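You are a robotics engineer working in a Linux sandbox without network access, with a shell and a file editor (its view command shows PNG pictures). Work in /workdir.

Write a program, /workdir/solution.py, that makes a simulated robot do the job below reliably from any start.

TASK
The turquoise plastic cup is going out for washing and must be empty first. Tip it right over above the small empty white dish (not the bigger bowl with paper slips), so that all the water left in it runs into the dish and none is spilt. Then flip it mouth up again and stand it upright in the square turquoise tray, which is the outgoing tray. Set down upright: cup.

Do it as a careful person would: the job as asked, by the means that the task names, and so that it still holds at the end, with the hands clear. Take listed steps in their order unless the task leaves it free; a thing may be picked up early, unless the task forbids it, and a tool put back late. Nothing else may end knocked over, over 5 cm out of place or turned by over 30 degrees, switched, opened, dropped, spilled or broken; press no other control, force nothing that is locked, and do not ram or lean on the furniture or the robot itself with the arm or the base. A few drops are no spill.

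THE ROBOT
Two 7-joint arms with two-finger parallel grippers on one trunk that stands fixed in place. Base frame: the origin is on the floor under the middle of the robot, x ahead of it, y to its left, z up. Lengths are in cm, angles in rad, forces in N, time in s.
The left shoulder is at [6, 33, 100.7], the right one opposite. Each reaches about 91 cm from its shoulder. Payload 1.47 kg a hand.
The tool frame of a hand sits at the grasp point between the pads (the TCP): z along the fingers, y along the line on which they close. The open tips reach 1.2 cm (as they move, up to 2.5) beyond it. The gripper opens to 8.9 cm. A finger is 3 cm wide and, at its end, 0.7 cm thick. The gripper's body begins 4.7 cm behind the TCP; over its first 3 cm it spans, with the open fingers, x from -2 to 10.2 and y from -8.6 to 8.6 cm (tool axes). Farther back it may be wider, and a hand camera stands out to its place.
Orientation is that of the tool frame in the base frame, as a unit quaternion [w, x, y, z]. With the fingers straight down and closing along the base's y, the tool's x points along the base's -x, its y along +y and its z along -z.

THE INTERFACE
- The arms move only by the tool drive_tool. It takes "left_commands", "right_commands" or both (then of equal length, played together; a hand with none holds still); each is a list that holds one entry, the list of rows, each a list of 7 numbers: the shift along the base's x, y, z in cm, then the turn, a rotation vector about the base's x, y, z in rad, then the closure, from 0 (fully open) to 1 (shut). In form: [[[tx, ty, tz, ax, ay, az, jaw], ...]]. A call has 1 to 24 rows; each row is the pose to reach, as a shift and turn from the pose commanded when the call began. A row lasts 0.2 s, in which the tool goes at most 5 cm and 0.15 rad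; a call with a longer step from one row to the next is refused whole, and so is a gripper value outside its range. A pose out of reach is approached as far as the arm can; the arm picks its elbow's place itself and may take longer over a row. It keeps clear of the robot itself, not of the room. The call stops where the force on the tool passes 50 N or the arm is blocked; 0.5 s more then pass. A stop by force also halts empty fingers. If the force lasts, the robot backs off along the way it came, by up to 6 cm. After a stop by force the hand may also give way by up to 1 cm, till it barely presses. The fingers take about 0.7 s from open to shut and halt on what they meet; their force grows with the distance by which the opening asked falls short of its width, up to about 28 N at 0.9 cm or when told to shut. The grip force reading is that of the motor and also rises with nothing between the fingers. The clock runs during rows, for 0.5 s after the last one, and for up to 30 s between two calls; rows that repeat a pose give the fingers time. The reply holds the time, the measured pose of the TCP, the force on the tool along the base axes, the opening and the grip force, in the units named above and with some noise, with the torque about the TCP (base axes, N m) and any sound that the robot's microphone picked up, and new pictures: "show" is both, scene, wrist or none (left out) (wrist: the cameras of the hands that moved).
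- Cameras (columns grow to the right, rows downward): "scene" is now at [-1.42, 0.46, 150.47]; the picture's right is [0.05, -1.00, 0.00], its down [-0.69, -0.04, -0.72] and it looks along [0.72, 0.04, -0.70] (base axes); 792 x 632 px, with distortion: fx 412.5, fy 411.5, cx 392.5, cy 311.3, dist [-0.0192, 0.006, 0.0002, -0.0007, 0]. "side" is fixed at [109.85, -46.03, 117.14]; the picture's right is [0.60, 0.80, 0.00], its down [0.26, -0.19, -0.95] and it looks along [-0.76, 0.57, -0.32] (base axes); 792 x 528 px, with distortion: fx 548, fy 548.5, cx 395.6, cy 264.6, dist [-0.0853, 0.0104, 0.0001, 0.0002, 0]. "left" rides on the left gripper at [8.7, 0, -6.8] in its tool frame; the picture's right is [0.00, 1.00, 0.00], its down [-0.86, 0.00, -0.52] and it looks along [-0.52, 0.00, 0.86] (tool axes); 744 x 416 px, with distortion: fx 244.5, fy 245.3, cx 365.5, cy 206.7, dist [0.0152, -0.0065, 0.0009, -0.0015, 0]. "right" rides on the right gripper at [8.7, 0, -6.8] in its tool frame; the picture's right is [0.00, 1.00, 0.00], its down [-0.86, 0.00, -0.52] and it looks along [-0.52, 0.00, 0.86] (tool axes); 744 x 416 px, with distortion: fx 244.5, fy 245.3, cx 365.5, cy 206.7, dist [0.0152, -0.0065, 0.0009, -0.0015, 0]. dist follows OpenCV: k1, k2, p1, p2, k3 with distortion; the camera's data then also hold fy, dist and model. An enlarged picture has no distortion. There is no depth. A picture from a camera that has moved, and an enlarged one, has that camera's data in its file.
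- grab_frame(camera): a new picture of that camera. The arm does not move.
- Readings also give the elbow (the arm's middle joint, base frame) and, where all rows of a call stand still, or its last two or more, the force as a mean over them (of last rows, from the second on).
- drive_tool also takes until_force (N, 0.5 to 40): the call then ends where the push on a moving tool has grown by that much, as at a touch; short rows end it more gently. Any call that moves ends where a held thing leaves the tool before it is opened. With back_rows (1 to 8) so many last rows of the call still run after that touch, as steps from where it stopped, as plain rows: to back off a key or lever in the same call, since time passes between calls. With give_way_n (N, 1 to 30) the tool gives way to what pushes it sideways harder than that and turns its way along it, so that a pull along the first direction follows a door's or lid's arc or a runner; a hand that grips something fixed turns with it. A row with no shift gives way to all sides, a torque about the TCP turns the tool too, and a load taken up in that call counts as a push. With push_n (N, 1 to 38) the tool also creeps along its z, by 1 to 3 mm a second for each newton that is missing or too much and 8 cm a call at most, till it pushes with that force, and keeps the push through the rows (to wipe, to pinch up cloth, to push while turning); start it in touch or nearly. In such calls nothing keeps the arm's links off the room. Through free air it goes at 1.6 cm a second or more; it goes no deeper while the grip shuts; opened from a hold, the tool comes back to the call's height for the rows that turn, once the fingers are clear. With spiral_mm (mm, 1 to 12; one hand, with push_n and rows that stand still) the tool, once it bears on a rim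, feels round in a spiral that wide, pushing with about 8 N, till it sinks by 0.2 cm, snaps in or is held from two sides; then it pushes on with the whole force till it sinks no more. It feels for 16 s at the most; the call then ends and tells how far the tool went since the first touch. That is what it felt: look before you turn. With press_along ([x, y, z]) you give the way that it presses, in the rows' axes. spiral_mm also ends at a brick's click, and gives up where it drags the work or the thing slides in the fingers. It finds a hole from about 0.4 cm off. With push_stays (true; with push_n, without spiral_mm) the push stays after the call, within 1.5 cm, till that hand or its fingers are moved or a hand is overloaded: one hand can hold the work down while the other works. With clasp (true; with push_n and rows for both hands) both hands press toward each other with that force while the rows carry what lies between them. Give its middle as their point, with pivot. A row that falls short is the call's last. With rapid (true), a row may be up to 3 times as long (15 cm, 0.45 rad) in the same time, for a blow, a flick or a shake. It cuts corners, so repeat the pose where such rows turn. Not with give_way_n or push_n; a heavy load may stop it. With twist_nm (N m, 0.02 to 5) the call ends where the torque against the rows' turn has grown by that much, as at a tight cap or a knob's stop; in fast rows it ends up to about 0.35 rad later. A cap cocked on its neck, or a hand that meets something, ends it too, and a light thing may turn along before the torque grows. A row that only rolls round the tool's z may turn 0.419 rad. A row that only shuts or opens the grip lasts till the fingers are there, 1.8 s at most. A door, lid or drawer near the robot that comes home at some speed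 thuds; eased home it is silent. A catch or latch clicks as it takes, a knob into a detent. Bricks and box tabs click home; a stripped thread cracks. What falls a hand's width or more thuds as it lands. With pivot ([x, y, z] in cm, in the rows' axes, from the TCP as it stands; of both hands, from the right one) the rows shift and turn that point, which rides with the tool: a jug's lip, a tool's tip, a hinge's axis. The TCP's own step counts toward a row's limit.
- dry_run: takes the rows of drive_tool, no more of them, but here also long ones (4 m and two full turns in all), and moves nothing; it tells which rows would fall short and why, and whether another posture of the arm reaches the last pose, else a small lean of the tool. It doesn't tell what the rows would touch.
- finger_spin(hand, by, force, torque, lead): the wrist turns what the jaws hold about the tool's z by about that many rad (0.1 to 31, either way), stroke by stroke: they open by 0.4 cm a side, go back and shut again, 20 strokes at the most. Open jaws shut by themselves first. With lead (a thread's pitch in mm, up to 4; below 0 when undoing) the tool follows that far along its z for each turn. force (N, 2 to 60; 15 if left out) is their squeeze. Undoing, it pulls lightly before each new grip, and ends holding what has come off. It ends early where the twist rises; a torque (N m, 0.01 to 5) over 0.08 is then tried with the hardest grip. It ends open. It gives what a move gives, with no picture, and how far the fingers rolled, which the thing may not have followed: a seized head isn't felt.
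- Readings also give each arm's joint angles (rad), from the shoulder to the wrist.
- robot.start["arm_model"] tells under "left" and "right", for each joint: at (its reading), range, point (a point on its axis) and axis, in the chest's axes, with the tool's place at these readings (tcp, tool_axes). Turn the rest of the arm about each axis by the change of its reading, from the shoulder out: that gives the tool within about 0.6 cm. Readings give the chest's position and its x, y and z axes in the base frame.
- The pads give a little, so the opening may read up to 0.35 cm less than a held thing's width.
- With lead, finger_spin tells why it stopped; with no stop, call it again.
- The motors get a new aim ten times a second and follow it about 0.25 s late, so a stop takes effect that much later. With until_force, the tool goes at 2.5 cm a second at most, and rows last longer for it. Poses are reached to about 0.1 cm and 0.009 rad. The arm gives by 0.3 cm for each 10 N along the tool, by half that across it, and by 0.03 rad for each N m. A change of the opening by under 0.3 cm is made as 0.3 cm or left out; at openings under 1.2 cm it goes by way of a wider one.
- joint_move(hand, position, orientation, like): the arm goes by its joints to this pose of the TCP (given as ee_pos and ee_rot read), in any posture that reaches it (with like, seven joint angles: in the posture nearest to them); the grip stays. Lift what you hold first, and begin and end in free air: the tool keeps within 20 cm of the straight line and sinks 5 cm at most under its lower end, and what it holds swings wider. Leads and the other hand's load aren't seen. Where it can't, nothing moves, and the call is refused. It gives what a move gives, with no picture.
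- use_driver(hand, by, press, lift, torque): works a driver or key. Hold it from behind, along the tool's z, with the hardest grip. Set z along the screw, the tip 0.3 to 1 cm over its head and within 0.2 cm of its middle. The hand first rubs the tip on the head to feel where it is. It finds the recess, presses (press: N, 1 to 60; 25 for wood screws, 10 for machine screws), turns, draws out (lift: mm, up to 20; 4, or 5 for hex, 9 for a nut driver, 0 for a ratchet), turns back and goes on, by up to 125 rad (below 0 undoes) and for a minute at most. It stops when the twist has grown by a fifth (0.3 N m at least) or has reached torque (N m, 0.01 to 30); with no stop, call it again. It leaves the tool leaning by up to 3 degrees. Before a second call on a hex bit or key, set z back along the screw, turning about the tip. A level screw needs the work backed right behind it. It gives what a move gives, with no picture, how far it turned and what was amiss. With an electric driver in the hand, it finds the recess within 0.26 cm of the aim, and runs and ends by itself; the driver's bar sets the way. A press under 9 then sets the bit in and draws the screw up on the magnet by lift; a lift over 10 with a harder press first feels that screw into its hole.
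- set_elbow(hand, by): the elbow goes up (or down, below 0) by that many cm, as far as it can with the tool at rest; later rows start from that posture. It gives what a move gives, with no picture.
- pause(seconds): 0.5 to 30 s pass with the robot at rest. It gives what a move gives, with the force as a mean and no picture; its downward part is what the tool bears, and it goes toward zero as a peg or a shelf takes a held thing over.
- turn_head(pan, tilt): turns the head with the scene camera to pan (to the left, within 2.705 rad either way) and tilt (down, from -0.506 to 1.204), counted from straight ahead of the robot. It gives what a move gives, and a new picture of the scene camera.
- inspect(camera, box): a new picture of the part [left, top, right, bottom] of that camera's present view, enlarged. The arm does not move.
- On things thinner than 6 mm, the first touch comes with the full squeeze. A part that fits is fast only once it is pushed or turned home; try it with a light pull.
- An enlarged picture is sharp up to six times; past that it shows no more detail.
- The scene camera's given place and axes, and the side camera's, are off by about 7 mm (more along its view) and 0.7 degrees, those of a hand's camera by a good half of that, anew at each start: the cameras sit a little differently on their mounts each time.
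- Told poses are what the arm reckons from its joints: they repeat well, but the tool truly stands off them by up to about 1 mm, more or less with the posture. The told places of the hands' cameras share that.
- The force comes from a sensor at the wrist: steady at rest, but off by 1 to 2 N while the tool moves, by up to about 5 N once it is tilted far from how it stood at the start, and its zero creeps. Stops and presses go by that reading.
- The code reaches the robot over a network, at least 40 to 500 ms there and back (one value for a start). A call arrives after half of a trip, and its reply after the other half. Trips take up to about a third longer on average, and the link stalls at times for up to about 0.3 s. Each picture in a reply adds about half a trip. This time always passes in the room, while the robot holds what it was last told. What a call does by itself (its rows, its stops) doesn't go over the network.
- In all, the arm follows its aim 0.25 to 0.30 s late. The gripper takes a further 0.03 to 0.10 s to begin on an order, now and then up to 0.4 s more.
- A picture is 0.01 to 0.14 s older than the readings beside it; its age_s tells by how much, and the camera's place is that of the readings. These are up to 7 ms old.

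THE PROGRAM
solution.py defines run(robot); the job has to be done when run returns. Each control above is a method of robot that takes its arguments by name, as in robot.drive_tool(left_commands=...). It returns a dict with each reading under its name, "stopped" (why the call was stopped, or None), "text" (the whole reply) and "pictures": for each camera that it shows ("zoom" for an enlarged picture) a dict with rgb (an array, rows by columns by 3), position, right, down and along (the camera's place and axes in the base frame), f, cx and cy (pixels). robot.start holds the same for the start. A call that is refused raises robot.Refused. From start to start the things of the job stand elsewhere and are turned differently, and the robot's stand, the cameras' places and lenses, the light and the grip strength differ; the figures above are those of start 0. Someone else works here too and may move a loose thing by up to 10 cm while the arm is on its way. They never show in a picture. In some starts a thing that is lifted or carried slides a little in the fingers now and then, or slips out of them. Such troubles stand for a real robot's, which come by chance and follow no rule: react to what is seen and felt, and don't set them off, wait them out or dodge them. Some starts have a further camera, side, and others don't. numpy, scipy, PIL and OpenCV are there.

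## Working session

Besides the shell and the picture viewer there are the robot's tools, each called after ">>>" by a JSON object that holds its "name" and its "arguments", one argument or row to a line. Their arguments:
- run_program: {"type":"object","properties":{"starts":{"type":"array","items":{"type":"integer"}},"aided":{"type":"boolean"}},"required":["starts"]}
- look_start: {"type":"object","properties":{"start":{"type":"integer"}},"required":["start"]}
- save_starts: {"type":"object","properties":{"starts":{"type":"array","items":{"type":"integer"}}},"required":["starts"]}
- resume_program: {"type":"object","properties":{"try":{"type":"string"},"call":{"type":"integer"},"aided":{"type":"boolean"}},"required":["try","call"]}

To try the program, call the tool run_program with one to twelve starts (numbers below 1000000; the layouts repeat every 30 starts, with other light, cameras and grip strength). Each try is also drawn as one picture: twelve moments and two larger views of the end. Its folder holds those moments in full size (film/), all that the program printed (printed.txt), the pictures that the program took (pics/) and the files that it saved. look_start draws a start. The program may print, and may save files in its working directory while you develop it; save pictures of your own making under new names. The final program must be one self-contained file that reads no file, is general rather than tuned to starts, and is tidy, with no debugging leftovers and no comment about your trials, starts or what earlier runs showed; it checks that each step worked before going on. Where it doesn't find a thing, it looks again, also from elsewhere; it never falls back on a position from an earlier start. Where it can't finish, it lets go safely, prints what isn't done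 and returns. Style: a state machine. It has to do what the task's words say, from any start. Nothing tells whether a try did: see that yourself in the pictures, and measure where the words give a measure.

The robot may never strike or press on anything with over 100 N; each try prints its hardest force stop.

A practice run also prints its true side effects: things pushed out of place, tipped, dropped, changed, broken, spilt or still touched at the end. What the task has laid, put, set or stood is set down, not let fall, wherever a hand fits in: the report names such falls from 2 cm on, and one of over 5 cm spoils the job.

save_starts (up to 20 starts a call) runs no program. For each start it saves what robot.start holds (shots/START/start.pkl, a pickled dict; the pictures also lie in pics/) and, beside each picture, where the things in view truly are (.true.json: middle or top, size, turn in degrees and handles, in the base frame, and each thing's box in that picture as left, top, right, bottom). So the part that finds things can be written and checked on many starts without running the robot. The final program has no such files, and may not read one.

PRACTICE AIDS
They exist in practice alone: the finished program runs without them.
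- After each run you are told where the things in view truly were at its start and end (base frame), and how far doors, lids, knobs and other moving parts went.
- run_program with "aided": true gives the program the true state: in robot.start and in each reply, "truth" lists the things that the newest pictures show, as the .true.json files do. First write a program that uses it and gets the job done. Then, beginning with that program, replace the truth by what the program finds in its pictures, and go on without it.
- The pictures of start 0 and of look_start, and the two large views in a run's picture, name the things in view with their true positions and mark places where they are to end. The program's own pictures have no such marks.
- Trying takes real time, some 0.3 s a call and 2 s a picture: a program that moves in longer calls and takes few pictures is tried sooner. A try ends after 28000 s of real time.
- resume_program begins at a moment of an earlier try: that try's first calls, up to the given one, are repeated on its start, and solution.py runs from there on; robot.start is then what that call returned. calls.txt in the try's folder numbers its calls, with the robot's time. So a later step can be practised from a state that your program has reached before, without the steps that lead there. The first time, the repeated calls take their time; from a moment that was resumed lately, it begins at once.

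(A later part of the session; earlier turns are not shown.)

```bash
cd /workdir && cat dev/wrap.py dev/sum.sh dev/wid.py dev/rec.py; ls runs | tail -15; cat runs/012_start39/log.txt | cut -c1-220 | tail -120
```

```text
# ======== development wrapper (not part of the final program)
import pickle as _pk, time as _tm, traceback as _tb
np.set_printoptions(precision=2, suppress=True, linewidth=220)
_SLIDE = False; _LOG = []; _REC = []; _TR = {}
def _l(*a): _LOG.append(" ".join(str(x) for x in a))
_NAMES = {"brush water cup": "cup", "white sorting dish": "dish", "scrap tray": "tray"}
def _truth(reply, tag):
    for t in reply.get("truth") or []:
        n = _NAMES.get(t.get("name"))
        if n and ("centre" in t or "top" in t):
            p = np.array(t.get("centre") or t["top"], float)
            if n in _TR and n != "cup" and np.linalg.norm(p[:2] - _TR[n][0][:2]) > 0.5: _l("   !! MOVED", n, _TR[n][0], p, tag)
            _TR[n] = (p, t)
_call = Rig.call
def _call2(self, control, **k):
    try: r = _call(self, control, **k)
    except Setback as e: _l("   REFUSED", control, e); raise
    job = self.job; now = self.now
    if control == "grab_frame":
        _truth(now, k["camera"])
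        _REC.append(dict(camera=k["camera"], now={a: b for a, b in now.items() if a != "text"}, hold=job.hold and tuple(job.hold), hand=job.hand,
                         places={n: p.place for n, p in job.poses.items()}, poses={n: (p.place, p.axes) for n, p in job.poses.items()}, mounts=dict(self.mounts), state=job.state_name, truth={n: v[1] for n, v in _TR.items()}))
    else:
        h = k.get("hand") or next((x for x in HANDS if x + "_commands" in k), job.hand)
        _l("     ", control, h, "t", now.get("time_s"), now[h + "_ee_pos"], now.joints(h), "w", now.width(h), now[h + "_finger_force"], "F", now[h + "_contact_force"], r or "",
           *[v for a, v in now.items() if "sound" in a or "heard" in a])
        if _SLIDE and job.state_name in ("pour", "turn_up") and now.get("truth") is not None:
            q = self.robot.grab_frame(camera=h); _truth(q, "x"); t = now.tool(h); c = _TR["cup"]
            _l("   cup in tool", (c[0] - t.place) @ t.axes, "tilt true", c[1].get("tilt"), "est %.0f" % np.degrees(tilt_of(job.held)), {a: b for a, b in c[1].items() if a not in ("name", "box", "size", "centre", "yaw", "tilt")})
    return r
Rig.call = _call2
def _state(name):
    f = getattr(Job, name)
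    def g(self):
        self.state_name = name; t0 = _tm.process_time(); _l(name.upper())
        try: r = f(self)
        except Setback as e: _l("   SETBACK", e); raise
        if name in ("plan", "route", "regrip") and self.way is not None:
            w = self.way
            _l("   way", self.hand, "cpu %.1f" % (_tm.process_time() - t0), "cost %.2f" % w["cost"], "pitch %.0f" % np.degrees(np.arcsin(-w["hold_axes"][2, 2])),
               *["%s %.0f" % (k, np.degrees(w[k])) for k in ("grasp_heading", "level_heading", "pour_heading", "put_heading") if k in w], *["%s %s" % (k, w[k]) for k in ("side", "aim", "entry", "before") if k in w])
        if name in ("survey", "take_watch"):
            _l("   places", *["%s %s" % (n, p[:2] if n not in _TR else p[:2] - _TR[n][0][:2]) for n, p in ((n, q.place + q.axes @ CUP_MIDDLE) for n, q in self.poses.items())], "cup axis", self.poses["cup"].axes[:, 2] if "cup" in self.poses else None, _TR.get("cup", (0, 0))[1], self.rig.mounts if name == "survey" else {k: v[:2] for k, v in self.biases.items()})
        return r
    g.__name__ = name
    setattr(Job, name, g)
for _n in "survey take_watch plan approach grasp right_up lift route carry_to_dish pour turn_up carry_to_tray regrip set_down release check start_over recover give_up finish".split():
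    _state(_n)
_locate = Job.locate
def _locate2(self, *names, **k):
    n0 = len(_REC); r = _locate(self, *names, **k)
    _l("   locate", [x["camera"] for x in _REC[n0:]], *["%s moved %s at %s err %s;" % (n, m if m is None else "%.2f" % m, self.poses[n].place[:2], (self.poses[n].place + self.poses[n].axes @ CUP_MIDDLE)[:2] - _TR[n][0][:2] if n in _TR else "") for n, m in zip(names, r)])
    if self.hold is not None:
        c = self.held; mid = c.place + 0.5 * CUP_HEIGHT * c.axes[:, 2]
        _l("   hold", self.hold.place, "pitch %.1f" % np.degrees(np.arcsin(-self.hold.axes[2, 2])), *(("err", mid - _TR["cup"][0], {a: b for a, b in _TR["cup"][1].items() if a not in ("name", "box", "size", "centre")}) if "cup" in _TR else ()))
    return r
Job.locate = _locate2
def run(robot):
    job = Job(robot); job.rig.job = job; job.state_name = ""
    _truth(robot.start, "start")
    try: job.run()
    except Exception: print(_tb.format_exc()[-900:]); _l(_tb.format_exc())
    open("log.txt", "w").write("\n".join(_LOG) + "\n")
    _pk.dump(dict(start={a: b for a, b in robot.start.items() if a != "pictures"}, rec=_REC, desk=job.desk and job.desk.__dict__), open("rec.pkl", "wb"))
#!/bin/bash
for d in /workdir/runs/$1_start*; do echo "== $(basename $d): $(grep -E '^[A-Z_]+$' $d/log.txt | cut -c1-9 | tr 'A-Z\n' 'a-z ' | sed 's/survey take_watc plan approach grasp lift route carry_to_ pour turn_up route carry_to_ set_down release check finish/PLAIN/')"; grep -E "MOVED|SETBACK|REFUSED|Traceback|None" $d/log.txt | cut -c1-${2:-170} | head -${3:-8}; done
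import sys,glob,re
for d in sorted(glob.glob(f'/workdir/runs/{sys.argv[1]}_start*'),key=lambda d:int(d.split('start')[1])):
    o=[];st=''
    for l in open(d+'/log.txt'):
        if re.match(r'^[A-Z_]+$',l.strip()):
            st=l.strip(); 
            if st in('POUR','TURN_UP','CARRY_TO_TRAY','RELEASE','REGRIP'): o.append('|'+st[:3])
        m=re.search(r'drive_tool.* w ([0-9.]+) ([0-9.]+)',l)
        if m and float(m[1])<8 and st!="RELEASE": o.append('%.2f/%.0f'%(float(m[1]),float(m[2])))
        m=re.search(r'hold \[ ?(\S+) +(\S+) +(\S+) *\] pitch (\S+)',l)
        if m: o.append('<%.1f,%.1f,%.0f>'%(float(m[1]),float(m[3]),float(m[4])))
    if len(o)>3: print(d.split('/')[-1],' '.join(o))
import sys,pickle,glob,time; sys.path.insert(0,'/workdir/dev'); sys.path.insert(0,'/workdir')
from sol import *
import sol
np.set_printoptions(precision=2,suppress=True,linewidth=220)
class Fake:
    def __init__(s,start): s.start=start
class _U(pickle.Unpickler):
    def find_class(s,m,n):
        return getattr(sol,n) if n in('Pose','Readings','Ways') else super().find_class(m,n)
def load(run):
    d=_U(open(f'/workdir/runs/{run}/rec.pkl','rb')).load(); rig=Rig(Fake(d['start'])); rig.mounts=d['rec'][-1]['mounts']
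    for r in d['rec']:
        r['now']=Readings(r['now']); r['hold']=r['hold'] and Pose(*r['hold'])
    return rig,d
def view(rig,r):
    v=rig.view(r['camera'],r['now']); v.rgb=r['now']['pictures'][r['camera']]['rgb']
    if r['hold'] is not None: v.hide(cup_hull(within(r['now'].tool(r['hand']),inverse(r['hold']))))
    return v
def tpos(r,n):
    t=r['truth'][n]; return np.array(t.get('centre') or t['top'],float)
def crop(v,p,half=60,scale=3,img=None):
    u=v.project(np.array(p,float)).round().astype(int); im=np.pad(v.rgb if img is None else img,((300,300),(300,300),(0,0)))
    u=np.clip(u,-200,[v.rgb.shape[1]+200,v.rgb.shape[0]+200])+300
    return cv2.resize(im[u[1]-half:u[1]+half,u[0]-half:u[0]+half],None,fx=scale,fy=scale,interpolation=cv2.INTER_CUBIC)
def sheet(ims,n,f='/workdir/pics/a.png'):
    ims=list(ims)+[ims[0]*0]*(-len(ims)%n)
    cv2.imwrite(f,np.vstack([np.hstack(ims[i:i+n]) for i in range(0,len(ims),n)])[...,::-1])
011_start26
011_start6
011_start8
012_start30
012_start31
012_start32
012_start33
012_start34
012_start35
012_start36
012_start37
012_start38
012_start39
012_start40
012_start41
SURVEY
      joint_move left t 8.7 [61.13, 17.72, 107.79] [ 0.21  0.35  0.08  1.27 -0.03  1.52 -2.85] w 8.89 0.1 F [-0.2, -0.1, -0.2] 
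      joint_move right t 11.5 [61.09, -17.68, 107.91] [ 0.27  0.35  0.01  1.27 -0.01  1.52 -2.87] w 8.89 0.0 F [-0.1, 0.6, 0.1] 
   places tray [-0.07  0.08] cup [-0.24 -0.04] dish [-0.16 -0.  ] cup axis [0. 0. 1.] {'name': 'brush water cup', 'centre': [60.5, 25.6, 79.9], 'size': [7.2, 7.0, 8.5], 'yaw': -4.0, 'tilt': 0, 'foot_top_z': [75.6, 84.1]}
TAKE_WATCH
      joint_move left t 22.3 [36.97, 31.47, 117.21] [-0.18 -0.85  0.02  2.28  0.3   1.33  2.43] w 8.89 0.1 F [0.0, 1.9, 0.6] 
      joint_move right t 30.3 [36.97, -31.56, 117.33] [-0.19 -0.85  0.02  2.28  0.3   1.34  2.43] w 8.89 0.1 F [0.9, -0.6, 0.4] 
   places tray [-0.07  0.08] cup [-0.24 -0.04] dish [-0.16 -0.  ] cup axis [0. 0. 1.] {'name': 'brush water cup', 'centre': [60.5, 25.6, 79.9], 'size': [7.2, 7.0, 8.5], 'yaw': -4.0, 'tilt': 0, 'foot_top_z': [75.6, 84.1]}
PLAN
   way left cpu 6.7 cost 2.49 pitch 15 grasp_heading 34 pour_heading 27 put_heading -18 side 1.0 aim [0. 0.] entry [ 0.4  -0.19  0.27  2.41 -1.5   1.14  2.18] before [ 0.47  0.82  0.3   1.56 -2.5   0.69  2.49]
APPROACH
      joint_move left t 42.6 [43.26, 35.78, 107.75] [ 0.12 -0.52  0.14  2.35 -0.61  1.24  2.31] w 8.89 0.1 F [0.3, -0.8, 2.2] 
      joint_move left t 44.9 [52.74, 20.4, 104.98] [ 0.38 -0.19  0.29  2.41 -1.5   1.14  2.19] w 8.89 0.0 F [0.0, 0.6, 4.1] 
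   locate ['left', 'right'] cup moved 0.37 at [60.4 25.9] err [-0.1  0.3]; dish moved 0.43 at [75.99 29.93] err [-0.11  0.43]; tray moved 0.06 at [ 68.28 -12.84] err [-0.02  0.06];
      drive_tool left t 49.7 [52.92, 20.82, 83.91] [ 0.4   0.38  0.29  2.41 -1.79  1.31  2.74] w 8.89 0.2 F [0.4, 0.4, 3.9] 
   locate ['left'] cup moved 0.20 at [60.6  25.95] err [0.1  0.35];
      drive_tool left t 52.1 [53.0, 20.89, 83.96] [ 0.4   0.38  0.29  2.41 -1.79  1.31  2.74] w 8.89 0.2 F [0.1, 0.5, 4.1] 
      drive_tool left t 55.3 [60.29, 25.72, 81.61] [ 0.29  0.51  0.18  2.26 -1.99  1.21  2.75] w 8.89 0.1 F [0.3, 0.3, 3.9] 
GRASP
      drive_tool left t 57.6 [60.28, 25.69, 81.62] [ 0.29  0.51  0.18  2.26 -1.99  1.21  2.75] w 8.89 0.0 F [0.3, 0.2, 3.7] 
      drive_tool left t 59.8 [60.27, 25.68, 81.62] [ 0.3   0.52  0.18  2.26 -1.99  1.22  2.76] w 6.97 18.7 F [0.2, 0.7, 4.1] 
LIFT
      drive_tool left t 62.5 [60.37, 25.7, 86.48] [ 0.28  0.37  0.19  2.3  -1.94  1.16  2.65] w 6.97 18.2 F [0.7, 0.8, 3.3] 
ROUTE
   locate ['left'] dish moved 0.23 at [76.21 29.89] err [0.11 0.39];
   hold [-0.38 -0.16  5.98] pitch 13.8 err [0.06 0.23 0.05] {'yaw': -3.0, 'tilt': 1, 'foot_top_z': [80.4, 89.0]}
   way left cpu 0.7 cost 2.26 pitch 14 pour_heading 23 put_heading -22 side 1.0 aim [0. 0.] before [ 0.43  0.83  0.32  1.56 -2.64  0.67  2.56]
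CARRY_TO_DISH
      drive_tool left t 67.6 [74.87, 32.0, 86.69] [ 0.08  0.6   0.07  1.91 -2.37  0.84  2.66] w 6.84 16.6 F [0.8, 1.4, 3.0] 
   locate ['left', 'right'] dish moved 0.89 at [75.68 29.18] err [-0.42 -0.32];
   hold [-0.44 -0.13  5.8 ] pitch 23.5 err [0.25 0.4  0.03] {'yaw': -9.0, 'tilt': 1, 'foot_top_z': [80.8, 89.5]}
POUR
      drive_tool left t 74.7 [74.86, 34.45, 86.49] [ 0.22  0.61 -0.13  1.9  -2.41  0.78  1.77] w 6.84 16.4 F [0.6, 1.2, 2.6] 
      drive_tool left t 79.5 [75.21, 32.18, 89.57] [ 0.43  0.69 -0.26  1.94 -2.43  1.15  1.16] w 6.84 15.6 F [0.7, 1.1, 3.4] 
      drive_tool left t 84.5 [75.47, 28.52, 95.22] [ 0.71  0.84 -0.49  1.86 -2.28  1.38 -0.13] w 6.84 16.3 F [1.3, 0.2, 3.2] 
      pause left t 88.5 [75.47, 28.51, 95.22] [ 0.71  0.84 -0.49  1.86 -2.28  1.38 -0.12] w 6.84 16.0 F [1.3, 0.3, 3.3] 
TURN_UP
      drive_tool left t 93.1 [75.24, 32.93, 89.24] [ 0.37  0.66 -0.23  1.94 -2.44  1.06  1.3 ] w 6.84 15.8 F [0.4, 1.1, 3.9] 
      drive_tool left t 98.2 [74.32, 31.36, 86.52] [ 0.05  0.56  0.07  1.87 -2.21  0.63  2.5 ] w 6.84 11.2 F [-0.5, 1.7, 4.6] stopped in row 18 (left hand): the held thing left the tool; the commanded pose is now the mea
   SETBACK stopped in row 18 (left hand): the held thing left the tool; the commanded pose is now the measured one
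RECOVER
LIFT
      drive_tool left t 99.7 [74.37, 31.45, 86.42] [ 0.05  0.56  0.07  1.87 -2.21  0.64  2.5 ] w 6.55 0.9 F [0.0, 2.6, 7.3] 
ROUTE
      drive_tool left t 101.8 [74.35, 31.4, 86.14] [ 0.05  0.57  0.07  1.87 -2.21  0.64  2.5 ] w 6.24 0.1 F [0.2, 1.5, 3.4] 
      drive_tool left t 103.5 [74.35, 31.4, 86.14] [ 0.05  0.57  0.07  1.87 -2.21  0.64  2.5 ] w 5.93 0.1 F [0.1, 1.5, 3.5] 
      drive_tool left t 105.3 [74.35, 31.4, 86.13] [ 0.05  0.57  0.07  1.87 -2.21  0.64  2.5 ] w 5.59 0.1 F [0.0, 1.5, 3.6] 
      drive_tool left t 107.0 [74.35, 31.41, 86.14] [ 0.05  0.57  0.07  1.87 -2.21  0.64  2.5 ] w 5.33 0.2 F [-0.1, 1.4, 3.6] 
   SETBACK the cup has left the fingers
RECOVER
      drive_tool left t 109.2 [74.35, 31.41, 86.14] [ 0.05  0.57  0.07  1.87 -2.21  0.64  2.5 ] w 8.89 0.1 F [0.2, 1.4, 3.5] 
      drive_tool left t 111.9 [74.27, 31.38, 105.07] [ 0.02  0.25  0.07  1.85 -1.71  0.47  1.92] w 8.89 0.0 F [0.2, 1.8, 3.7] 
      joint_move left t 114.6 [55.9, 43.98, 116.51] [-0.03 -0.3   0.01  2.07 -0.72  0.9   2.19] w 8.89 0.0 F [0.4, 0.5, 2.8] 
      joint_move left t 117.2 [36.92, 31.56, 117.28] [-0.18 -0.85  0.01  2.28  0.3   1.33  2.43] w 8.89 0.1 F [-0.2, 2.5, 0.4] 
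SURVEY
      joint_move left t 126.0 [61.07, 17.75, 107.77] [ 0.22  0.35  0.07  1.28 -0.02  1.51 -2.86] w 8.89 0.1 F [0.2, 0.1, 0.2] 
      joint_move right t 133.2 [61.15, -17.79, 107.85] [ 0.21  0.35  0.08  1.27 -0.02  1.52 -2.86] w 8.89 0.1 F [-0.1, 0.4, 0.3] 
   places tray [-0.09 -0.07] cup [-0.04  0.  ] dish [-0.42 -0.32] cup axis [0. 0. 1.] {'name': 'brush water cup', 'centre': [75.4, 30.2, 80.3], 'size': [7.2, 7.0, 8.5], 'yaw': 1.0, 'tilt': 0, 'foot_top_z': [76.0, 84.5]} 
TAKE_WATCH
      joint_move left t 146.2 [36.99, 31.51, 117.21] [-0.19 -0.85  0.02  2.28  0.3   1.34  2.42] w 8.89 0.0 F [0.0, 2.0, 0.5] 
      joint_move right t 153.4 [36.97, -31.52, 117.19] [-0.18 -0.85  0.02  2.28  0.3   1.33  2.43] w 8.89 0.0 F [1.0, -0.3, 0.7] 
   places tray [-0.09 -0.07] cup [-0.04  0.  ] dish [-0.42 -0.32] cup axis [0. 0. 1.] {'name': 'brush water cup', 'centre': [75.4, 30.2, 80.3], 'size': [7.2, 7.0, 8.5], 'yaw': 1.0, 'tilt': 0, 'foot_top_z': [76.0, 84.5]} 
PLAN
   way left cpu 3.9 cost 2.35 pitch 15 grasp_heading 40 put_heading -18 entry [ 0.54  0.23 -0.14  1.94 -1.58  1.02  2.11] before [ 0.42  0.69 -0.19  1.75 -1.81  0.9   2.47]
APPROACH
      joint_move left t 162.8 [50.72, 39.69, 110.42] [ 0.15 -0.31 -0.04  2.11 -0.62  1.18  2.25] w 8.89 0.1 F [0.5, -0.3, 2.3] 
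      joint_move left t 165.0 [68.36, 24.39, 104.96] [ 0.53  0.24 -0.12  1.93 -1.58  1.03  2.11] w 8.89 0.1 F [0.4, 0.3, 3.8] 
   locate ['left', 'right', 'scene'] cup moved 0.52 at [75.44 30.71] err [0.04 0.51]; dish moved None at [75.68 29.18] err [-0.42 -0.32]; tray moved 0.08 at [ 68.16 -12.9 ] err [-0.14 -0.  ];
      drive_tool left t 170.5 [68.49, 24.86, 84.48] [ 0.53  0.63 -0.12  1.93 -1.78  1.04  2.57] w 8.89 0.1 F [0.5, 0.3, 4.4] 
   locate ['left'] cup moved 0.37 at [75.76 30.91] err [0.36 0.71];
      drive_tool left t 172.9 [68.72, 25.12, 84.37] [ 0.52  0.64 -0.13  1.93 -1.78  1.04  2.57] w 8.89 0.1 F [0.4, 0.5, 4.2] 
      drive_tool left t 176.1 [75.44, 30.7, 82.12] [ 0.39  0.81 -0.17  1.7  -1.85  0.92  2.55] w 8.89 0.0 F [0.4, 0.3, 4.2] 
GRASP
      drive_tool left t 178.7 [75.13, 30.29, 82.6] [ 0.4   0.79 -0.17  1.71 -1.85  0.91  2.54] w 8.89 0.0 F [0.5, 0.5, 4.2] 
      drive_tool left t 180.7 [75.16, 30.28, 82.63] [ 0.4   0.79 -0.17  1.71 -1.85  0.91  2.54] w 7.05 18.9 F [0.6, 0.2, 4.5] 
LIFT
      drive_tool left t 183.2 [75.1, 30.29, 86.87] [ 0.4   0.69 -0.17  1.75 -1.83  0.9   2.49] w 7.05 19.0 F [0.9, 0.2, 3.9] 
ROUTE
   locate ['left', 'right'] tray moved 0.11 at [ 68.24 -12.97] err [-0.06 -0.07];
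   hold [-0.32 -0.13  6.37] pitch 11.4 err [-0.12  0.19  0.23] {'yaw': 2.0, 'tilt': 1, 'foot_top_z': [80.2, 88.9]}
   way left cpu 0.6 cost 0.78 pitch 11 put_heading -14 before [ 0.71  0.82  0.03  1.54 -2.39  0.73  2.6 ]
CARRY_TO_TRAY
      drive_tool left t 189.7 [71.53, 8.61, 86.86] [ 0.61  0.66 -0.09  1.8  -2.1   0.87  2.6 ] w 7.05 19.0 F [0.5, 2.1, 3.2] 
      drive_tool left t 194.3 [67.85, -13.05, 86.73] [ 0.7   0.82  0.05  1.54 -2.39  0.74  2.6 ] w 6.97 16.2 F [0.4, 2.8, 1.7] 
   locate ['left', 'right'] tray moved 0.20 at [ 68.2  -12.78] err [-0.1   0.12];
   hold [-0.32 -0.13  6.01] pitch 11.4 err [-0.01  0.19  0.07] {'yaw': -49.0, 'tilt': 3, 'foot_top_z': [80.4, 89.4]}
SET_DOWN
      drive_tool left t 197.5 [67.86, -12.73, 85.93] [ 0.71  0.83  0.02  1.54 -2.4   0.74  2.63] w 6.97 16.3 F [0.3, 3.0, 1.8] 
      drive_tool left t 201.8 [67.91, -12.91, 81.61] [ 0.71  0.93  0.04  1.5  -2.44  0.78  2.68] w 6.97 16.6 F [0.6, 3.3, 2.7] stopped in row 16 (left hand): the force on the tool changed by as much as was asked; the com
RELEASE
      drive_tool left t 203.6 [67.88, -12.84, 81.62] [ 0.71  0.93  0.04  1.5  -2.45  0.78  2.68] w 8.32 0.1 F [0.4, 3.0, 2.3] 
      drive_tool left t 206.5 [59.33, -10.67, 83.4] [ 0.77  0.69  0.07  1.89 -2.42  0.94  2.74] w 8.32 0.0 F [0.1, 3.1, 2.0] 
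      drive_tool left t 208.3 [59.33, -10.66, 83.41] [ 0.77  0.69  0.07  1.89 -2.42  0.94  2.74] w 8.89 0.2 F [0.4, 3.1, 1.9] 
      drive_tool left t 211.2 [59.3, -10.59, 105.03] [ 0.7   0.27  0.09  1.89 -2.13  0.64  2.32] w 8.89 0.1 F [0.2, 3.1, 2.1] 
      joint_move left t 213.9 [56.67, 29.68, 116.35] [ 0.26 -0.29  0.06  2.08 -0.91  0.98  2.38] w 8.89 0.0 F [0.2, 0.6, 3.4] 
      joint_move left t 216.5 [36.96, 31.43, 117.27] [-0.18 -0.85  0.02  2.28  0.3   1.34  2.44] w 8.89 0.1 F [0.2, 2.1, 0.7] 
CHECK
   locate ['left', 'right', 'scene'] cup moved 0.59 at [ 67.89 -13.35] err [-0.21 -0.35]; tray moved 0.74 at [ 68.82 -13.19] err [ 0.52 -0.29];
FINISH
```

```bash
cd /workdir && ls runs/012_start39 runs/012_start39/film; cat runs/012_start39/printed.txt; cat runs/012_start41/log.txt | cut -c1-260 | tail -32; cat runs/012_start35/log.txt | cut -c1-240 | tail -62
```

```text
runs/012_start39:
calls.txt
film
film.png
log.txt
pics
printed.txt
rec.pkl
solution.py

runs/012_start39/film:
00_0s.png
01_30s.png
02_43s.png
03_62s.png
04_84s.png
05_98s.png
06_117s.png
07_133s.png
08_156s.png
09_177s.png
10_202s.png
11_220s.png
turn_up: stopped in row 18 (left hand): the held thing left the tool; the commanded pose is now the measured one
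route: the cup has left the fingers
Done: the cup is empty and stands in the tray.
   SETBACK stopped in row 10 (left hand): the held thing left the tool; the commanded pose is now the measured one
RECOVER
      drive_tool left t 92.7 [63.76, -3.78, 85.95] [ 0.41  0.59  0.26  1.96 -2.63  0.82  2.71] w 6.24 0.1 F [0.1, 0.1, -0.2] 
      drive_tool left t 94.1 [63.76, -3.78, 85.95] [ 0.41  0.59  0.26  1.96 -2.63  0.82  2.71] w 5.96 0.1 F [0.1, 0.0, -0.2] 
      drive_tool left t 95.5 [63.76, -3.78, 85.95] [ 0.41  0.59  0.26  1.96 -2.63  0.82  2.71] w 5.55 0.1 F [0.3, -0.1, 0.0] 
   SETBACK the cup has left the fingers
RECOVER
      drive_tool left t 97.3 [63.76, -3.78, 85.95] [ 0.41  0.59  0.26  1.96 -2.63  0.82  2.71] w 8.84 0.0 F [0.2, 0.3, -0.1] 
      drive_tool left t 99.6 [63.74, -3.76, 104.97] [ 0.36  0.25  0.26  1.89 -2.3   0.46  2.37] w 8.84 0.1 F [0.3, 0.0, -0.1] 
      joint_move left t 102.0 [58.09, 32.63, 118.82] [ 0.12 -0.3   0.12  2.08 -1.01  0.9   2.41] w 8.84 0.1 F [0.3, 0.2, -0.2] 
      joint_move left t 104.5 [36.91, 31.47, 117.3] [-0.18 -0.85  0.02  2.28  0.3   1.33  2.44] w 8.84 0.0 F [0.1, 0.0, 0.3] 
SURVEY
      joint_move left t 112.1 [61.08, 17.73, 107.86] [ 0.22  0.35  0.07  1.27 -0.02  1.52 -2.86] w 8.84 0.0 F [0.2, 0.2, 0.2] 
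      joint_move right t 119.0 [61.12, -17.79, 107.82] [ 0.21  0.35  0.07  1.27 -0.02  1.52 -2.85] w 8.88 0.0 F [-0.4, -0.6, -0.4] 
   places tray [ 0.05 -0.11] cup [ 0.15 -0.26] dish [-0.27 -0.09] cup axis [-0.99  0.04  0.15] {'name': 'brush water cup', 'centre': [63.7, -0.1, 78.8], 'size': [7.2, 7.0, 8.5], 'yaw': 87.0, 'tilt': 85, 'foot_top_z': [74.0, 83.6]} {'left': array([-0.52, -0.29,
TAKE_WATCH
      joint_move left t 129.7 [37.0, 31.44, 117.25] [-0.18 -0.85  0.02  2.28  0.3   1.33  2.43] w 8.84 0.0 F [0.2, 0.1, 0.1] 
      joint_move right t 136.6 [37.01, -31.52, 117.2] [-0.19 -0.85  0.02  2.28  0.3   1.33  2.42] w 8.88 0.1 F [0.1, 0.4, -0.5] 
   places tray [ 0.05 -0.11] cup [ 0.15 -0.26] dish [-0.27 -0.09] cup axis [-0.99  0.04  0.15] {'name': 'brush water cup', 'centre': [63.7, -0.1, 78.8], 'size': [7.2, 7.0, 8.5], 'yaw': 87.0, 'tilt': 85, 'foot_top_z': [74.0, 83.6]} {('left', 'tray'): array([0.1
PLAN
   way left cpu 3.8 cost 1.55 pitch 15 level_heading -82 put_heading -92 entry [ 0.19  0.38  0.33  1.4   0.07  1.16 -2.67] before [-0.09  0.96  0.68  1.54  1.18  0.78 -2.27]
APPROACH
      joint_move left t 151.9 [61.23, 2.16, 104.97] [ 0.18  0.38  0.35  1.4   0.06  1.16 -2.66] w 8.84 0.1 F [0.3, 0.4, 0.1] 
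   locate ['left'] cup moved 1.22 at [66.98  0.06] err [-0.19  0.05]; dish moved 0.12 at [76.63 26.69] err [-0.27 -0.21]; tray moved 0.18 at [ 61.41 -10.72] err [-0.09 -0.22];
      drive_tool left t 156.4 [55.18, 2.92, 85.76] [ 1.47  0.68 -1.01  2.44 -0.31 -0.67 -1.97] w 8.84 0.1 F [0.2, 0.4, 0.0] 
   locate ['left', 'right', 'scene'] cup moved 2.54 at [68.22 -2.16] err [ 0.42 -0.95];
START_OVER
      drive_tool left t 163.5 [55.16, 2.9, 104.94] [ 2.65  0.18 -2.17  2.37 -0.4  -0.07 -2.21] w 8.84 0.1 F [0.3, 0.4, -0.1] 
      joint_move left t 167.0 [53.75, 23.23, 97.25] [ 1.22 -0.32 -1.06  2.33 -0.03  0.63  0.09] w 8.84 0.0 F [0.3, -0.3, 0.1] 
      joint_move left t 170.6 [36.95, 31.47, 117.22] [-0.18 -0.85  0.02  2.28  0.3   1.34  2.43] w 8.84 0.0 F [0.4, 0.3, -0.3] 
PLAN
GIVE_UP
      drive_tool left t 108.9 [65.15, -13.59, 105.01] [ 0.79  0.47 -0.16  1.58  2.27  0.37 -2.29] w 8.85 0.1 F [0.1, 0.3, -0.1] 
      joint_move left t 112.7 [57.09, 7.56, 124.93] [ 0.34 -0.19 -0.1   1.93  1.28  0.84  0.07] w 8.85 0.0 F [0.0, 0.4, 0.2] 
      joint_move left t 116.6 [37.01, 31.48, 117.18] [-0.18 -0.85  0.02  2.28  0.3   1.34  2.43] w 8.85 0.2 F [0.5, -0.1, -0.1] 
SURVEY
      joint_move left t 124.8 [61.16, 17.74, 107.77] [ 0.22  0.35  0.07  1.27 -0.02  1.52 -2.85] w 8.85 0.0 F [0.2, 0.0, 0.1] 
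      joint_move right t 131.9 [61.08, -17.73, 107.73] [ 0.21  0.35  0.08  1.28 -0.03  1.52 -2.85] w 8.88 0.1 F [0.4, 0.0, 0.3] 
   places tray [-0.1 -0.2] cup [-0.26  0.37] dish [-0.22  0.31] cup axis [0. 0. 1.] {'name': 'brush water cup', 'centre': [68.6, -14.4, 79.6], 'size': [7.2, 7.0, 8.5], 'yaw': -127.0, 'tilt': 8, 'foot_top_z': [74.7, 84.5]} {'left': array([ 0
TAKE_WATCH
      joint_move left t 143.4 [36.96, 31.47, 117.21] [-0.18 -0.85  0.02  2.28  0.3   1.33  2.43] w 8.85 0.0 F [0.3, 0.1, -0.1] 
      joint_move right t 150.5 [36.93, -31.47, 117.17] [-0.18 -0.85  0.02  2.29  0.3   1.33  2.43] w 8.88 0.1 F [-0.3, 0.3, 1.0] 
   places tray [-0.1 -0.2] cup [-0.26  0.37] dish [-0.22  0.31] cup axis [0. 0. 1.] {'name': 'brush water cup', 'centre': [68.6, -14.4, 79.6], 'size': [7.2, 7.0, 8.5], 'yaw': -127.0, 'tilt': 8, 'foot_top_z': [74.7, 84.5]} {('left', 'tray'):
PLAN
   way left cpu 5.9 cost 0.35 pitch 15 grasp_heading -55 put_heading -68 entry [ 0.67  0.28 -0.13  1.84  2.13  0.49 -2.27] before [ 0.69  0.82 -0.14  1.5   2.45  0.62 -2.54]
APPROACH
      joint_move left t 163.0 [54.05, 9.95, 121.76] [ 0.24 -0.28 -0.06  2.06  1.22  0.91  0.08] w 8.85 0.0 F [-0.2, 0.4, 0.0] 
      joint_move left t 166.8 [63.11, -6.67, 105.02] [ 0.64  0.28 -0.09  1.84  2.13  0.49 -2.27] w 8.85 0.0 F [-0.1, 0.2, -0.2] 
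   locate ['left', 'right'] cup moved 1.00 at [ 68.76 -14.94] err [ 0.16 -0.54]; dish moved 0.08 at [74.18  3.33] err [-0.22  0.23]; tray moved 0.41 at [ 58.43 -29.64] err [ 0.13 -0.54];
      drive_tool left t 171.1 [63.59, -7.36, 84.41] [ 0.62  0.67 -0.12  1.84  2.51  0.79 -2.7 ] w 8.85 0.1 F [0.1, 0.3, -0.2] 
   locate ['left'] cup moved 0.53 at [ 68.76 -14.41] err [ 0.16 -0.01];
      drive_tool left t 173.2 [63.5, -7.03, 84.41] [ 0.62  0.66 -0.12  1.85  2.49  0.8  -2.7 ] w 8.85 0.1 F [-0.1, 0.3, -0.2] 
      drive_tool left t 176.2 [68.54, -14.11, 82.07] [ 0.67  0.94 -0.11  1.44  2.5   0.66 -2.61] w 8.85 0.0 F [0.0, 0.5, 0.1] 
GRASP
      drive_tool left t 178.3 [68.74, -14.48, 82.03] [ 0.67  0.95 -0.12  1.41  2.51  0.65 -2.62] w 8.85 0.1 F [-0.1, 0.3, 0.0] 
      drive_tool left t 180.1 [68.73, -14.5, 82.07] [ 0.67  0.95 -0.12  1.41  2.51  0.65 -2.62] w 7.08 18.0 F [0.0, 0.4, 0.0] 
LIFT
      drive_tool left t 183.2 [68.76, -14.49, 86.94] [ 0.68  0.85 -0.11  1.45  2.44  0.59 -2.54] w 7.05 19.5 F [0.0, 0.3, -0.5] 
ROUTE
   locate ['left'] tray moved 0.13 at [ 58.33 -29.56] err [ 0.03 -0.46];
   hold [-0.35 -0.3   6.93] pitch 11.6 err [ 0.11 -0.07  0.24] {'yaw': -128.0, 'tilt': 5, 'foot_top_z': [79.3, 88.6]}
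   way left cpu 0.4 cost 0.36 pitch 12 put_heading -68 before [ 0.84  0.93 -0.03  1.32  2.44  0.58 -2.58]
CARRY_TO_TRAY
      drive_tool left t 188.3 [57.89, -29.34, 87.3] [ 0.84  0.93 -0.04  1.32  2.43  0.59 -2.57] w 7.05 19.3 F [-0.3, 0.4, -0.3] 
   locate ['left', 'right'] tray moved 0.31 at [ 58.25 -29.27] err [-0.05 -0.17];
   hold [-0.35 -0.3   6.93] pitch 11.6 err [ 0.1  -0.05  0.22] {'yaw': -141.0, 'tilt': 3, 'foot_top_z': [79.9, 88.9]}
SET_DOWN
      drive_tool left t 191.2 [57.82, -29.09, 86.82] [ 0.84  0.93 -0.04  1.33  2.45  0.6  -2.59] w 7.05 19.3 F [-0.2, 0.4, -0.4] 
      drive_tool left t 194.9 [57.89, -29.13, 82.91] [ 0.85  1.01 -0.05  1.3   2.52  0.64 -2.65] w 6.95 17.5 F [-0.2, 0.3, 0.6] stopped in row 14 (left hand): the force on the tool changed by as much as was asked; the commanded pose now lie
   SETBACK the cup did not come to stand
RECOVER
LIFT
      drive_tool left t 197.3 [57.92, -29.09, 86.88] [ 0.85  0.93 -0.04  1.33  2.47  0.59 -2.59] w 6.95 17.5 F [-0.2, 0.4, -0.4] 
ROUTE
   locate ['left', 'right'] tray moved 0.14 at [ 58.37 -29.21] err [ 0.07 -0.11];
   hold [-0.35 -0.3   6.48] pitch 11.6 err [ 0.03 -0.19  0.85] {'yaw': -144.0, 'tilt': 4, 'foot_top_z': [79.2, 88.4]}
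   way left cpu 0.3 cost 0.59 pitch 12 put_heading -68 before [ 0.85  0.93 -0.04  1.33  2.46  0.6  -2.59]
CARRY_TO_TRAY
      drive_tool left t 200.2 [57.91, -28.98, 86.83] [ 0.84  0.93 -0.04  1.33  2.45  0.6  -2.58] w 6.95 17.3 F [-0.3, 0.2, -0.3] 
   locate ['left', 'right'] tray moved 0.15 at [ 58.29 -29.33] err [-0.01 -0.23];
   hold [-0.35 -0.3   6.48] pitch 11.6 err [ 0.02 -0.09  0.8 ] {'yaw': -144.0, 'tilt': 4, 'foot_top_z': [79.2, 88.5]}
SET_DOWN
      drive_tool left t 203.1 [57.89, -29.19, 86.32] [ 0.85  0.94 -0.04  1.32  2.46  0.6  -2.59] w 6.95 16.9 F [-0.3, -0.1, -0.3] 
      drive_tool left t 206.4 [57.94, -29.12, 82.87] [ 0.85  1.02 -0.05  1.29  2.51  0.64 -2.63] w 6.95 17.1 F [-0.1, 0.1, 0.6] stopped in row 12 (left hand): the force on the tool changed by as much as was asked; the commanded pose now lie
RELEASE
      drive_tool left t 208.1 [57.84, -29.09, 82.88] [ 0.85  1.01 -0.05  1.3   2.51  0.64 -2.64] w 8.35 0.0 F [-0.1, 0.4, 0.0] 
      drive_tool left t 210.9 [54.57, -20.88, 84.65] [ 0.79  0.73 -0.06  1.76  2.52  0.81 -2.74] w 8.35 0.0 F [-0.1, 0.1, 0.0] 
      drive_tool left t 212.7 [54.56, -20.92, 84.65] [ 0.79  0.73 -0.06  1.76  2.52  0.81 -2.74] w 8.88 0.1 F [-0.2, 0.1, 0.1] 
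      drive_tool left t 215.4 [54.58, -20.92, 105.02] [ 0.8   0.38 -0.02  1.73  2.21  0.5  -2.35] w 8.88 0.0 F [-0.1, 0.1, -0.2] 
      joint_move left t 219.3 [52.06, 3.19, 122.55] [ 0.35 -0.24 -0.03  2.01  1.25  0.91  0.04] w 8.88 0.0 F [0.0, 0.1, 0.2] 
      joint_move left t 223.1 [36.96, 31.51, 117.18] [-0.18 -0.85  0.01  2.28  0.3   1.33  2.43] w 8.88 0.0 F [0.3, -0.4, 0.0] 
CHECK
   locate ['left'] cup moved 1.17 at [ 58.45 -28.15] err [-0.05  0.85]; tray moved 0.83 at [ 58.58 -28.55] err [0.28 0.55];
FINISH
```

```bash
cd /workdir && for f in runs/*/log.txt; do if grep -q "left the tool\|left the fingers" $f; then echo "== $f"; awk '/^[A-Z_]+$/{st=$0} /drive_tool.*left the tool/{print st, substr($0,7,60); f=1} /places/{ if(f){match($0,/centre.*foot_top_z[^}]*/); print "   ->", substr($0,RSTART,RLENGTH); f=0}}' $f; fi; done; ls runs | cut -d_ -f1 | uniq -c
```

```text
== runs/008_start10/log.txt
CARRY_TO_TRAY drive_tool right t 77.1 [68.01, -26.17, 87.23] [ 0.3   0.49 
   -> 
== runs/010_start21/log.txt
REGRIP drive_tool left t 84.3 [59.44, -1.08, 86.2] [ 0.74  0.53  0.
== runs/010_start26/log.txt
CARRY_TO_TRAY drive_tool left t 124.7 [56.09, -16.35, 87.91] [ 1.01  0.64 
   -> 
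== runs/010_start6/log.txt
LIFT drive_tool left t 99.6 [64.37, -12.07, 84.21] [ 0.71  0.78  
== runs/011_start26/log.txt
CARRY_TO_TRAY drive_tool right t 80.6 [60.87, -11.63, 87.13] [ 0.55  0.47 
   -> 
== runs/011_start8/log.txt
TURN_UP drive_tool left t 78.2 [83.75, 26.02, 86.58] [ 0.38  1.03 -0
   -> 
== runs/012_start34/log.txt
SET_DOWN drive_tool left t 100.9 [56.4, -14.43, 80.22] [ 0.67  0.76  
== runs/012_start35/log.txt
CARRY_TO_TRAY drive_tool left t 96.3 [65.14, -13.63, 86.05] [ 0.78  0.77 -
   -> centre': [68.6, -14.4, 79.6], 'size': [7.2, 7.0, 8.5], 'yaw': -127.0, 'tilt': 8, 'foot_top_z': [74.7, 84.5]
== runs/012_start39/log.txt
TURN_UP drive_tool left t 98.2 [74.32, 31.36, 86.52] [ 0.05  0.56  0
   -> centre': [75.4, 30.2, 80.3], 'size': [7.2, 7.0, 8.5], 'yaw': 1.0, 'tilt': 0, 'foot_top_z': [76.0, 84.5]
== runs/012_start41/log.txt
CARRY_TO_TRAY drive_tool left t 91.3 [63.76, -3.75, 85.94] [ 0.41  0.59  0
   -> centre': [63.7, -0.1, 78.8], 'size': [7.2, 7.0, 8.5], 'yaw': 87.0, 'tilt': 85, 'foot_top_z': [74.0, 83.6]
      1 003
      1 004
     12 005
      1 006
      4 007
     12 008
     12 009
      8 010
      6 011
     12 012
```

View /workdir/runs/012_start39/film.png

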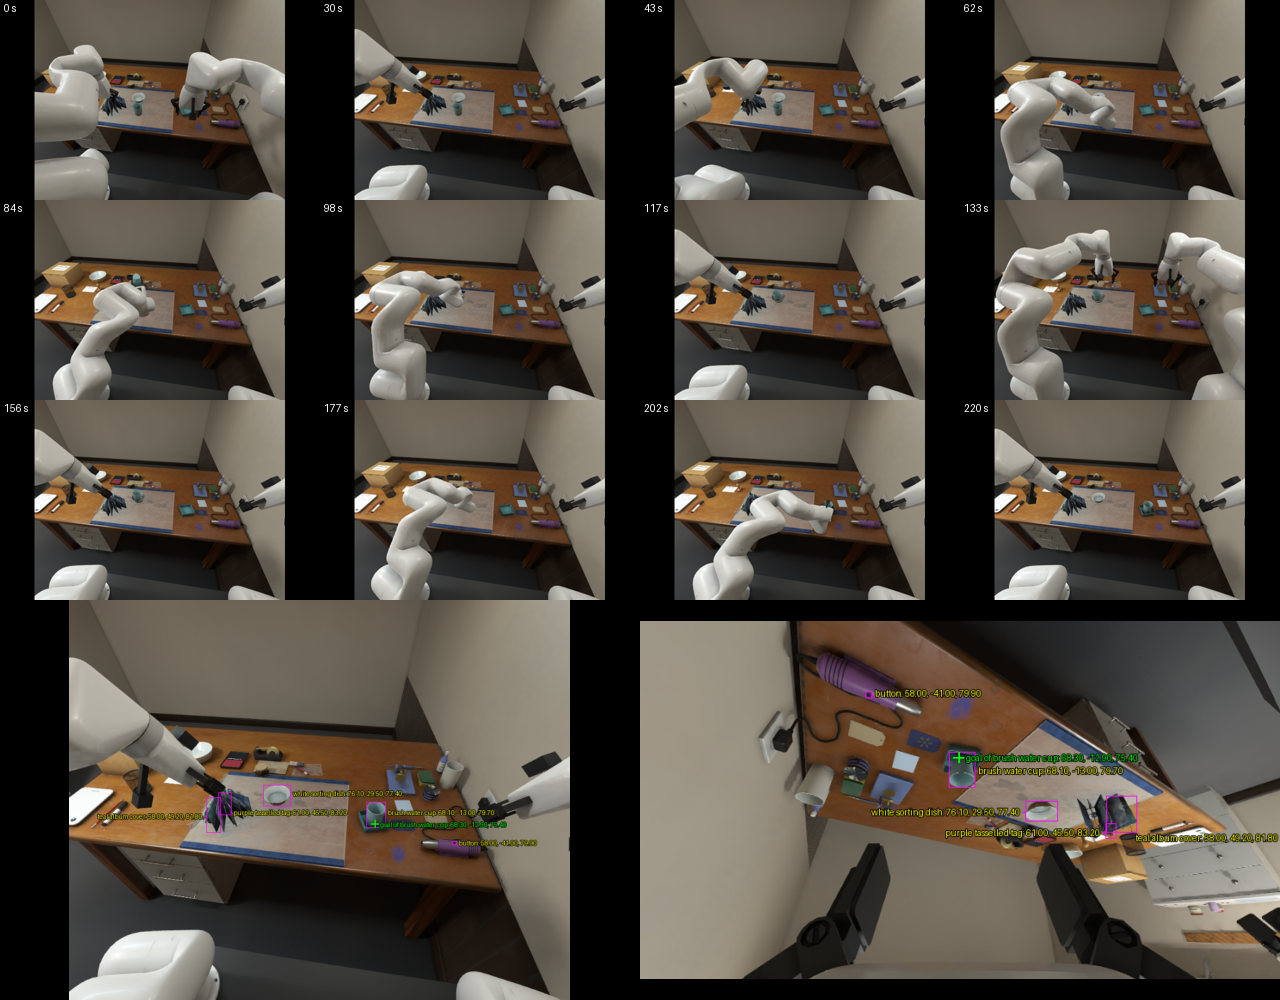

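```bash
cd /workdir && sed -n 25,50p runs/012_start39/calls.txt | cut -c1-150; cat build.sh devbuild.sh; cat > solution.py <<'E'
def run(robot):
    robot.pause(seconds=3)
E
```

```text
25 67.6 s drive_tool
26 68.1 s grab_frame
27 69.1 s grab_frame
28 74.7 s drive_tool
29 79.5 s drive_tool
30 84.5 s drive_tool
31 88.5 s pause
32 93.1 s drive_tool
33 98.2 s drive_tool
34 99.7 s drive_tool
35 101.8 s drive_tool
36 103.5 s drive_tool
37 105.3 s drive_tool
38 107.0 s drive_tool
39 109.2 s drive_tool
40 111.9 s drive_tool
41 114.6 s joint_move
42 117.2 s joint_move
43 117.8 s grab_frame
44 118.5 s grab_frame
45 126.0 s joint_move
46 133.2 s joint_move
47 133.7 s grab_frame
48 134.8 s grab_frame
49 146.2 s joint_move
50 153.4 s joint_move
#!/bin/bash
cd /workdir; cat src/[a-z]_*.py > ${1:-solution.py}
#!/bin/bash
cd /workdir; ./build.sh dev/sol.py; cat dev/sol.py dev/wrap.py > solution.py; python3 -m py_compile solution.py
```

>>> {"name": "resume_program", "arguments": {
  "try": "012_start39",
  "call": 42
}}

```text
start 39: the program ran to its end; ended at 122 s after 1 calls; force stops 0; side effects: spilled 3 ml or g; something was spilt; picture: runs/013_start39/film.png
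truly, at the start (base frame, cm): brush water cup middle [60.5, 25.6, 79.9], turned -4.0 degrees; white sorting dish middle [76.1, 29.5, 77.4], turned -1.0 degrees; scrap tray top [68.3, -12.9, 75.4], turned -74.0 degrees; purple tasselled tag middle [61.0, 45.5, 83.2], turned -90.0 degrees; teal album cover middle [58.0, 49.2, 81.8], turned to -0.0 degrees (shut 0.0, open 150.0); winter mini album middle [61.6, 48.3, 82.1], turned -90.0 degrees; pocket album page middle [61.1, 45.0, 80.7], turned to 0.0 degrees (shut 0.0, open 120.0); lilac vellum scrap middle [53.6, 44.3, 75.6], its own corners [[51.5, 46.3, 75.6], [52.9, 43.4, 75.6], [55.5, 41.7, 75.6], [54.4, 45.7, 75.6]], 100% lying open; pale blue album page middle [64.4, 44.6, 81.3], turned to 0.0 degrees (shut 0.0, open 120.0); blue album back cover middle [65.7, 41.8, 81.4], turned to 0.0 degrees (shut 0.0, open 120.0); thick yarn strands middle [66.1, 49.5, 84.8], turned to -0.0 degrees (shut 0.0, open 170.0); silver yarn wrap middle [68.0, 48.9, 86.0], turned to 0.0 degrees (shut 0.0, open 170.0); round album tag middle [60.6, 52.9, 80.2], turned to 0.0 degrees (shut 0.0, open 150.0); upper yarn knot middle [69.0, 50.6, 86.0], turned to 0.0 degrees (shut 0.0, open 190.0); long yarn tassel middle [68.1, 48.3, 83.0], turned to -0.0 degrees (shut 0.0, open 190.0); sheer ribbon end middle [71.0, 51.6, 83.5], its own corners [[70.8, 51.4, 85.6], [72.0, 52.1, 81.8], [70.9, 51.7, 81.5], [69.8, 51.2, 85.2]], 20% lying open
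truly, at the end (base frame, cm): brush water cup middle [75.4, 30.2, 80.3], turned 1.0 degrees; white sorting dish middle [76.1, 29.5, 77.4], turned -1.0 degrees; scrap tray top [68.3, -12.9, 75.4], turned -74.0 degrees; button middle [58.0, -41.0, 79.9], slid to -0.0 (shut 0.0, open 0.2); purple tasselled tag middle [61.0, 45.5, 83.2], turned -90.0 degrees; teal album cover middle [58.0, 49.2, 81.8], turned to -0.0 degrees (shut 0.0, open 150.0)
truly, parts that move: teal album cover turns from 0 (shut) to 150 (open) degrees: -0 at the start, -0 to -0 on the way, -0 at the end; pocket album page turns from 0 (shut) to 120 (open) degrees: 0 at the start, 0 to 0 on the way, 0 at the end; pale blue album page turns from 0 (shut) to 120 (open) degrees: 0 at the start, 0 to 0 on the way, 0 at the end; blue album back cover turns from 0 (shut) to 120 (open) degrees: 0 at the start, 0 to 0 on the way, 0 at the end; thick yarn strands turns from 0 (shut) to 170 (open) degrees: -0 at the start, -0 to -0 on the way, -0 at the end; silver yarn wrap turns from 0 (shut) to 170 (open) degrees: 0 at the start, 0 to 0 on the way, 0 at the end; round album tag turns from 0 (shut) to 150 (open) degrees: 0 at the start, 0 to 0 on the way, 0 at the end; upper yarn knot turns from 0 (shut) to 190 (open) degrees: 0 at the start, 0 to 0 on the way, 0 at the end
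```

>>> {"name": "resume_program", "arguments": {
  "try": "012_start39",
  "call": 32
}}

```text
start 39: the program ran to its end; ended at 98 s after 1 calls; force stops 0; side effects: water cup tipped; water cup is still touched; picture: runs/014_start39/film.png
truly, at the start (base frame, cm): brush water cup middle [60.5, 25.6, 79.9], turned -4.0 degrees; white sorting dish middle [76.1, 29.5, 77.4], turned -1.0 degrees; scrap tray top [68.3, -12.9, 75.4], turned -74.0 degrees; purple tasselled tag middle [61.0, 45.5, 83.2], turned -90.0 degrees; teal album cover middle [58.0, 49.2, 81.8], turned to -0.0 degrees (shut 0.0, open 150.0); winter mini album middle [61.6, 48.3, 82.1], turned -90.0 degrees; pocket album page middle [61.1, 45.0, 80.7], turned to 0.0 degrees (shut 0.0, open 120.0); lilac vellum scrap middle [53.6, 44.3, 75.6], its own corners [[51.5, 46.3, 75.6], [52.9, 43.4, 75.6], [55.5, 41.7, 75.6], [54.4, 45.7, 75.6]], 100% lying open; pale blue album page middle [64.4, 44.6, 81.3], turned to 0.0 degrees (shut 0.0, open 120.0); blue album back cover middle [65.7, 41.8, 81.4], turned to 0.0 degrees (shut 0.0, open 120.0); thick yarn strands middle [66.1, 49.5, 84.8], turned to -0.0 degrees (shut 0.0, open 170.0); silver yarn wrap middle [68.0, 48.9, 86.0], turned to 0.0 degrees (shut 0.0, open 170.0); round album tag middle [60.6, 52.9, 80.2], turned to 0.0 degrees (shut 0.0, open 150.0); upper yarn knot middle [69.0, 50.6, 86.0], turned to 0.0 degrees (shut 0.0, open 190.0); long yarn tassel middle [68.1, 48.3, 83.0], turned to -0.0 degrees (shut 0.0, open 190.0); sheer ribbon end middle [71.0, 51.6, 83.5], its own corners [[70.8, 51.4, 85.6], [72.0, 52.1, 81.8], [70.9, 51.7, 81.5], [69.8, 51.2, 85.2]], 20% lying open
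truly, at the end (base frame, cm): brush water cup middle [75.4, 34.3, 89.2], turned 11.0 degrees; white sorting dish middle [76.1, 29.5, 77.4], turned -1.0 degrees; scrap tray top [68.3, -12.9, 75.4], turned -74.0 degrees; blue album back cover middle [65.7, 41.8, 81.4], turned to 0.0 degrees (shut 0.0, open 120.0); pale blue album page middle [64.4, 44.6, 81.3], turned to 0.0 degrees (shut 0.0, open 120.0); silver yarn wrap middle [68.0, 48.9, 86.0], turned to 0.0 degrees (shut 0.0, open 170.0); long yarn tassel middle [68.1, 48.3, 83.0], turned to -0.0 degrees (shut 0.0, open 190.0); upper yarn knot middle [69.0, 50.6, 86.0], turned to 0.0 degrees (shut 0.0, open 190.0); thick yarn strands middle [66.1, 49.5, 84.8], turned to -0.0 degrees (shut 0.0, open 170.0); sheer ribbon end middle [71.0, 51.6, 83.5], its own corners [[70.8, 51.4, 85.6], [72.0, 52.1, 81.8], [70.9, 51.7, 81.5], [69.8, 51.2, 85.2]], 20% lying open; purple tasselled tag middle [61.0, 45.5, 83.2], turned -90.0 degrees; pocket album page middle [61.1, 45.0, 80.7], turned to 0.0 degrees (shut 0.0, open 120.0); fluffy yarn end middle [69.3, 50.2, 77.1], turned to 0.0 degrees (shut 0.0, open 170.0); winter mini album middle [61.6, 48.3, 82.1], turned -90.0 degrees; cream pot lid middle [94.2, 42.2, 79.5], turned -70.0 degrees; trailing yarn end middle [70.2, 51.5, 75.9], turned to 0.0 degrees (shut 0.0, open 170.0)
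truly, parts that move: teal album cover turns from 0 (shut) to 150 (open) degrees: -0 at the start, -0 to -0 on the way, -0 at the end; pocket album page turns from 0 (shut) to 120 (open) degrees: 0 at the start, 0 to 0 on the way, 0 at the end; pale blue album page turns from 0 (shut) to 120 (open) degrees: 0 at the start, 0 to 0 on the way, 0 at the end; blue album back cover turns from 0 (shut) to 120 (open) degrees: 0 at the start, 0 to 0 on the way, 0 at the end; thick yarn strands turns from 0 (shut) to 170 (open) degrees: -0 at the start, -0 to -0 on the way, -0 at the end; silver yarn wrap turns from 0 (shut) to 170 (open) degrees: 0 at the start, 0 to 0 on the way, 0 at the end; round album tag turns from 0 (shut) to 150 (open) degrees: 0 at the start, 0 to 0 on the way, 0 at the end; upper yarn knot turns from 0 (shut) to 190 (open) degrees: 0 at the start, 0 to 0 on the way, 0 at the end
```

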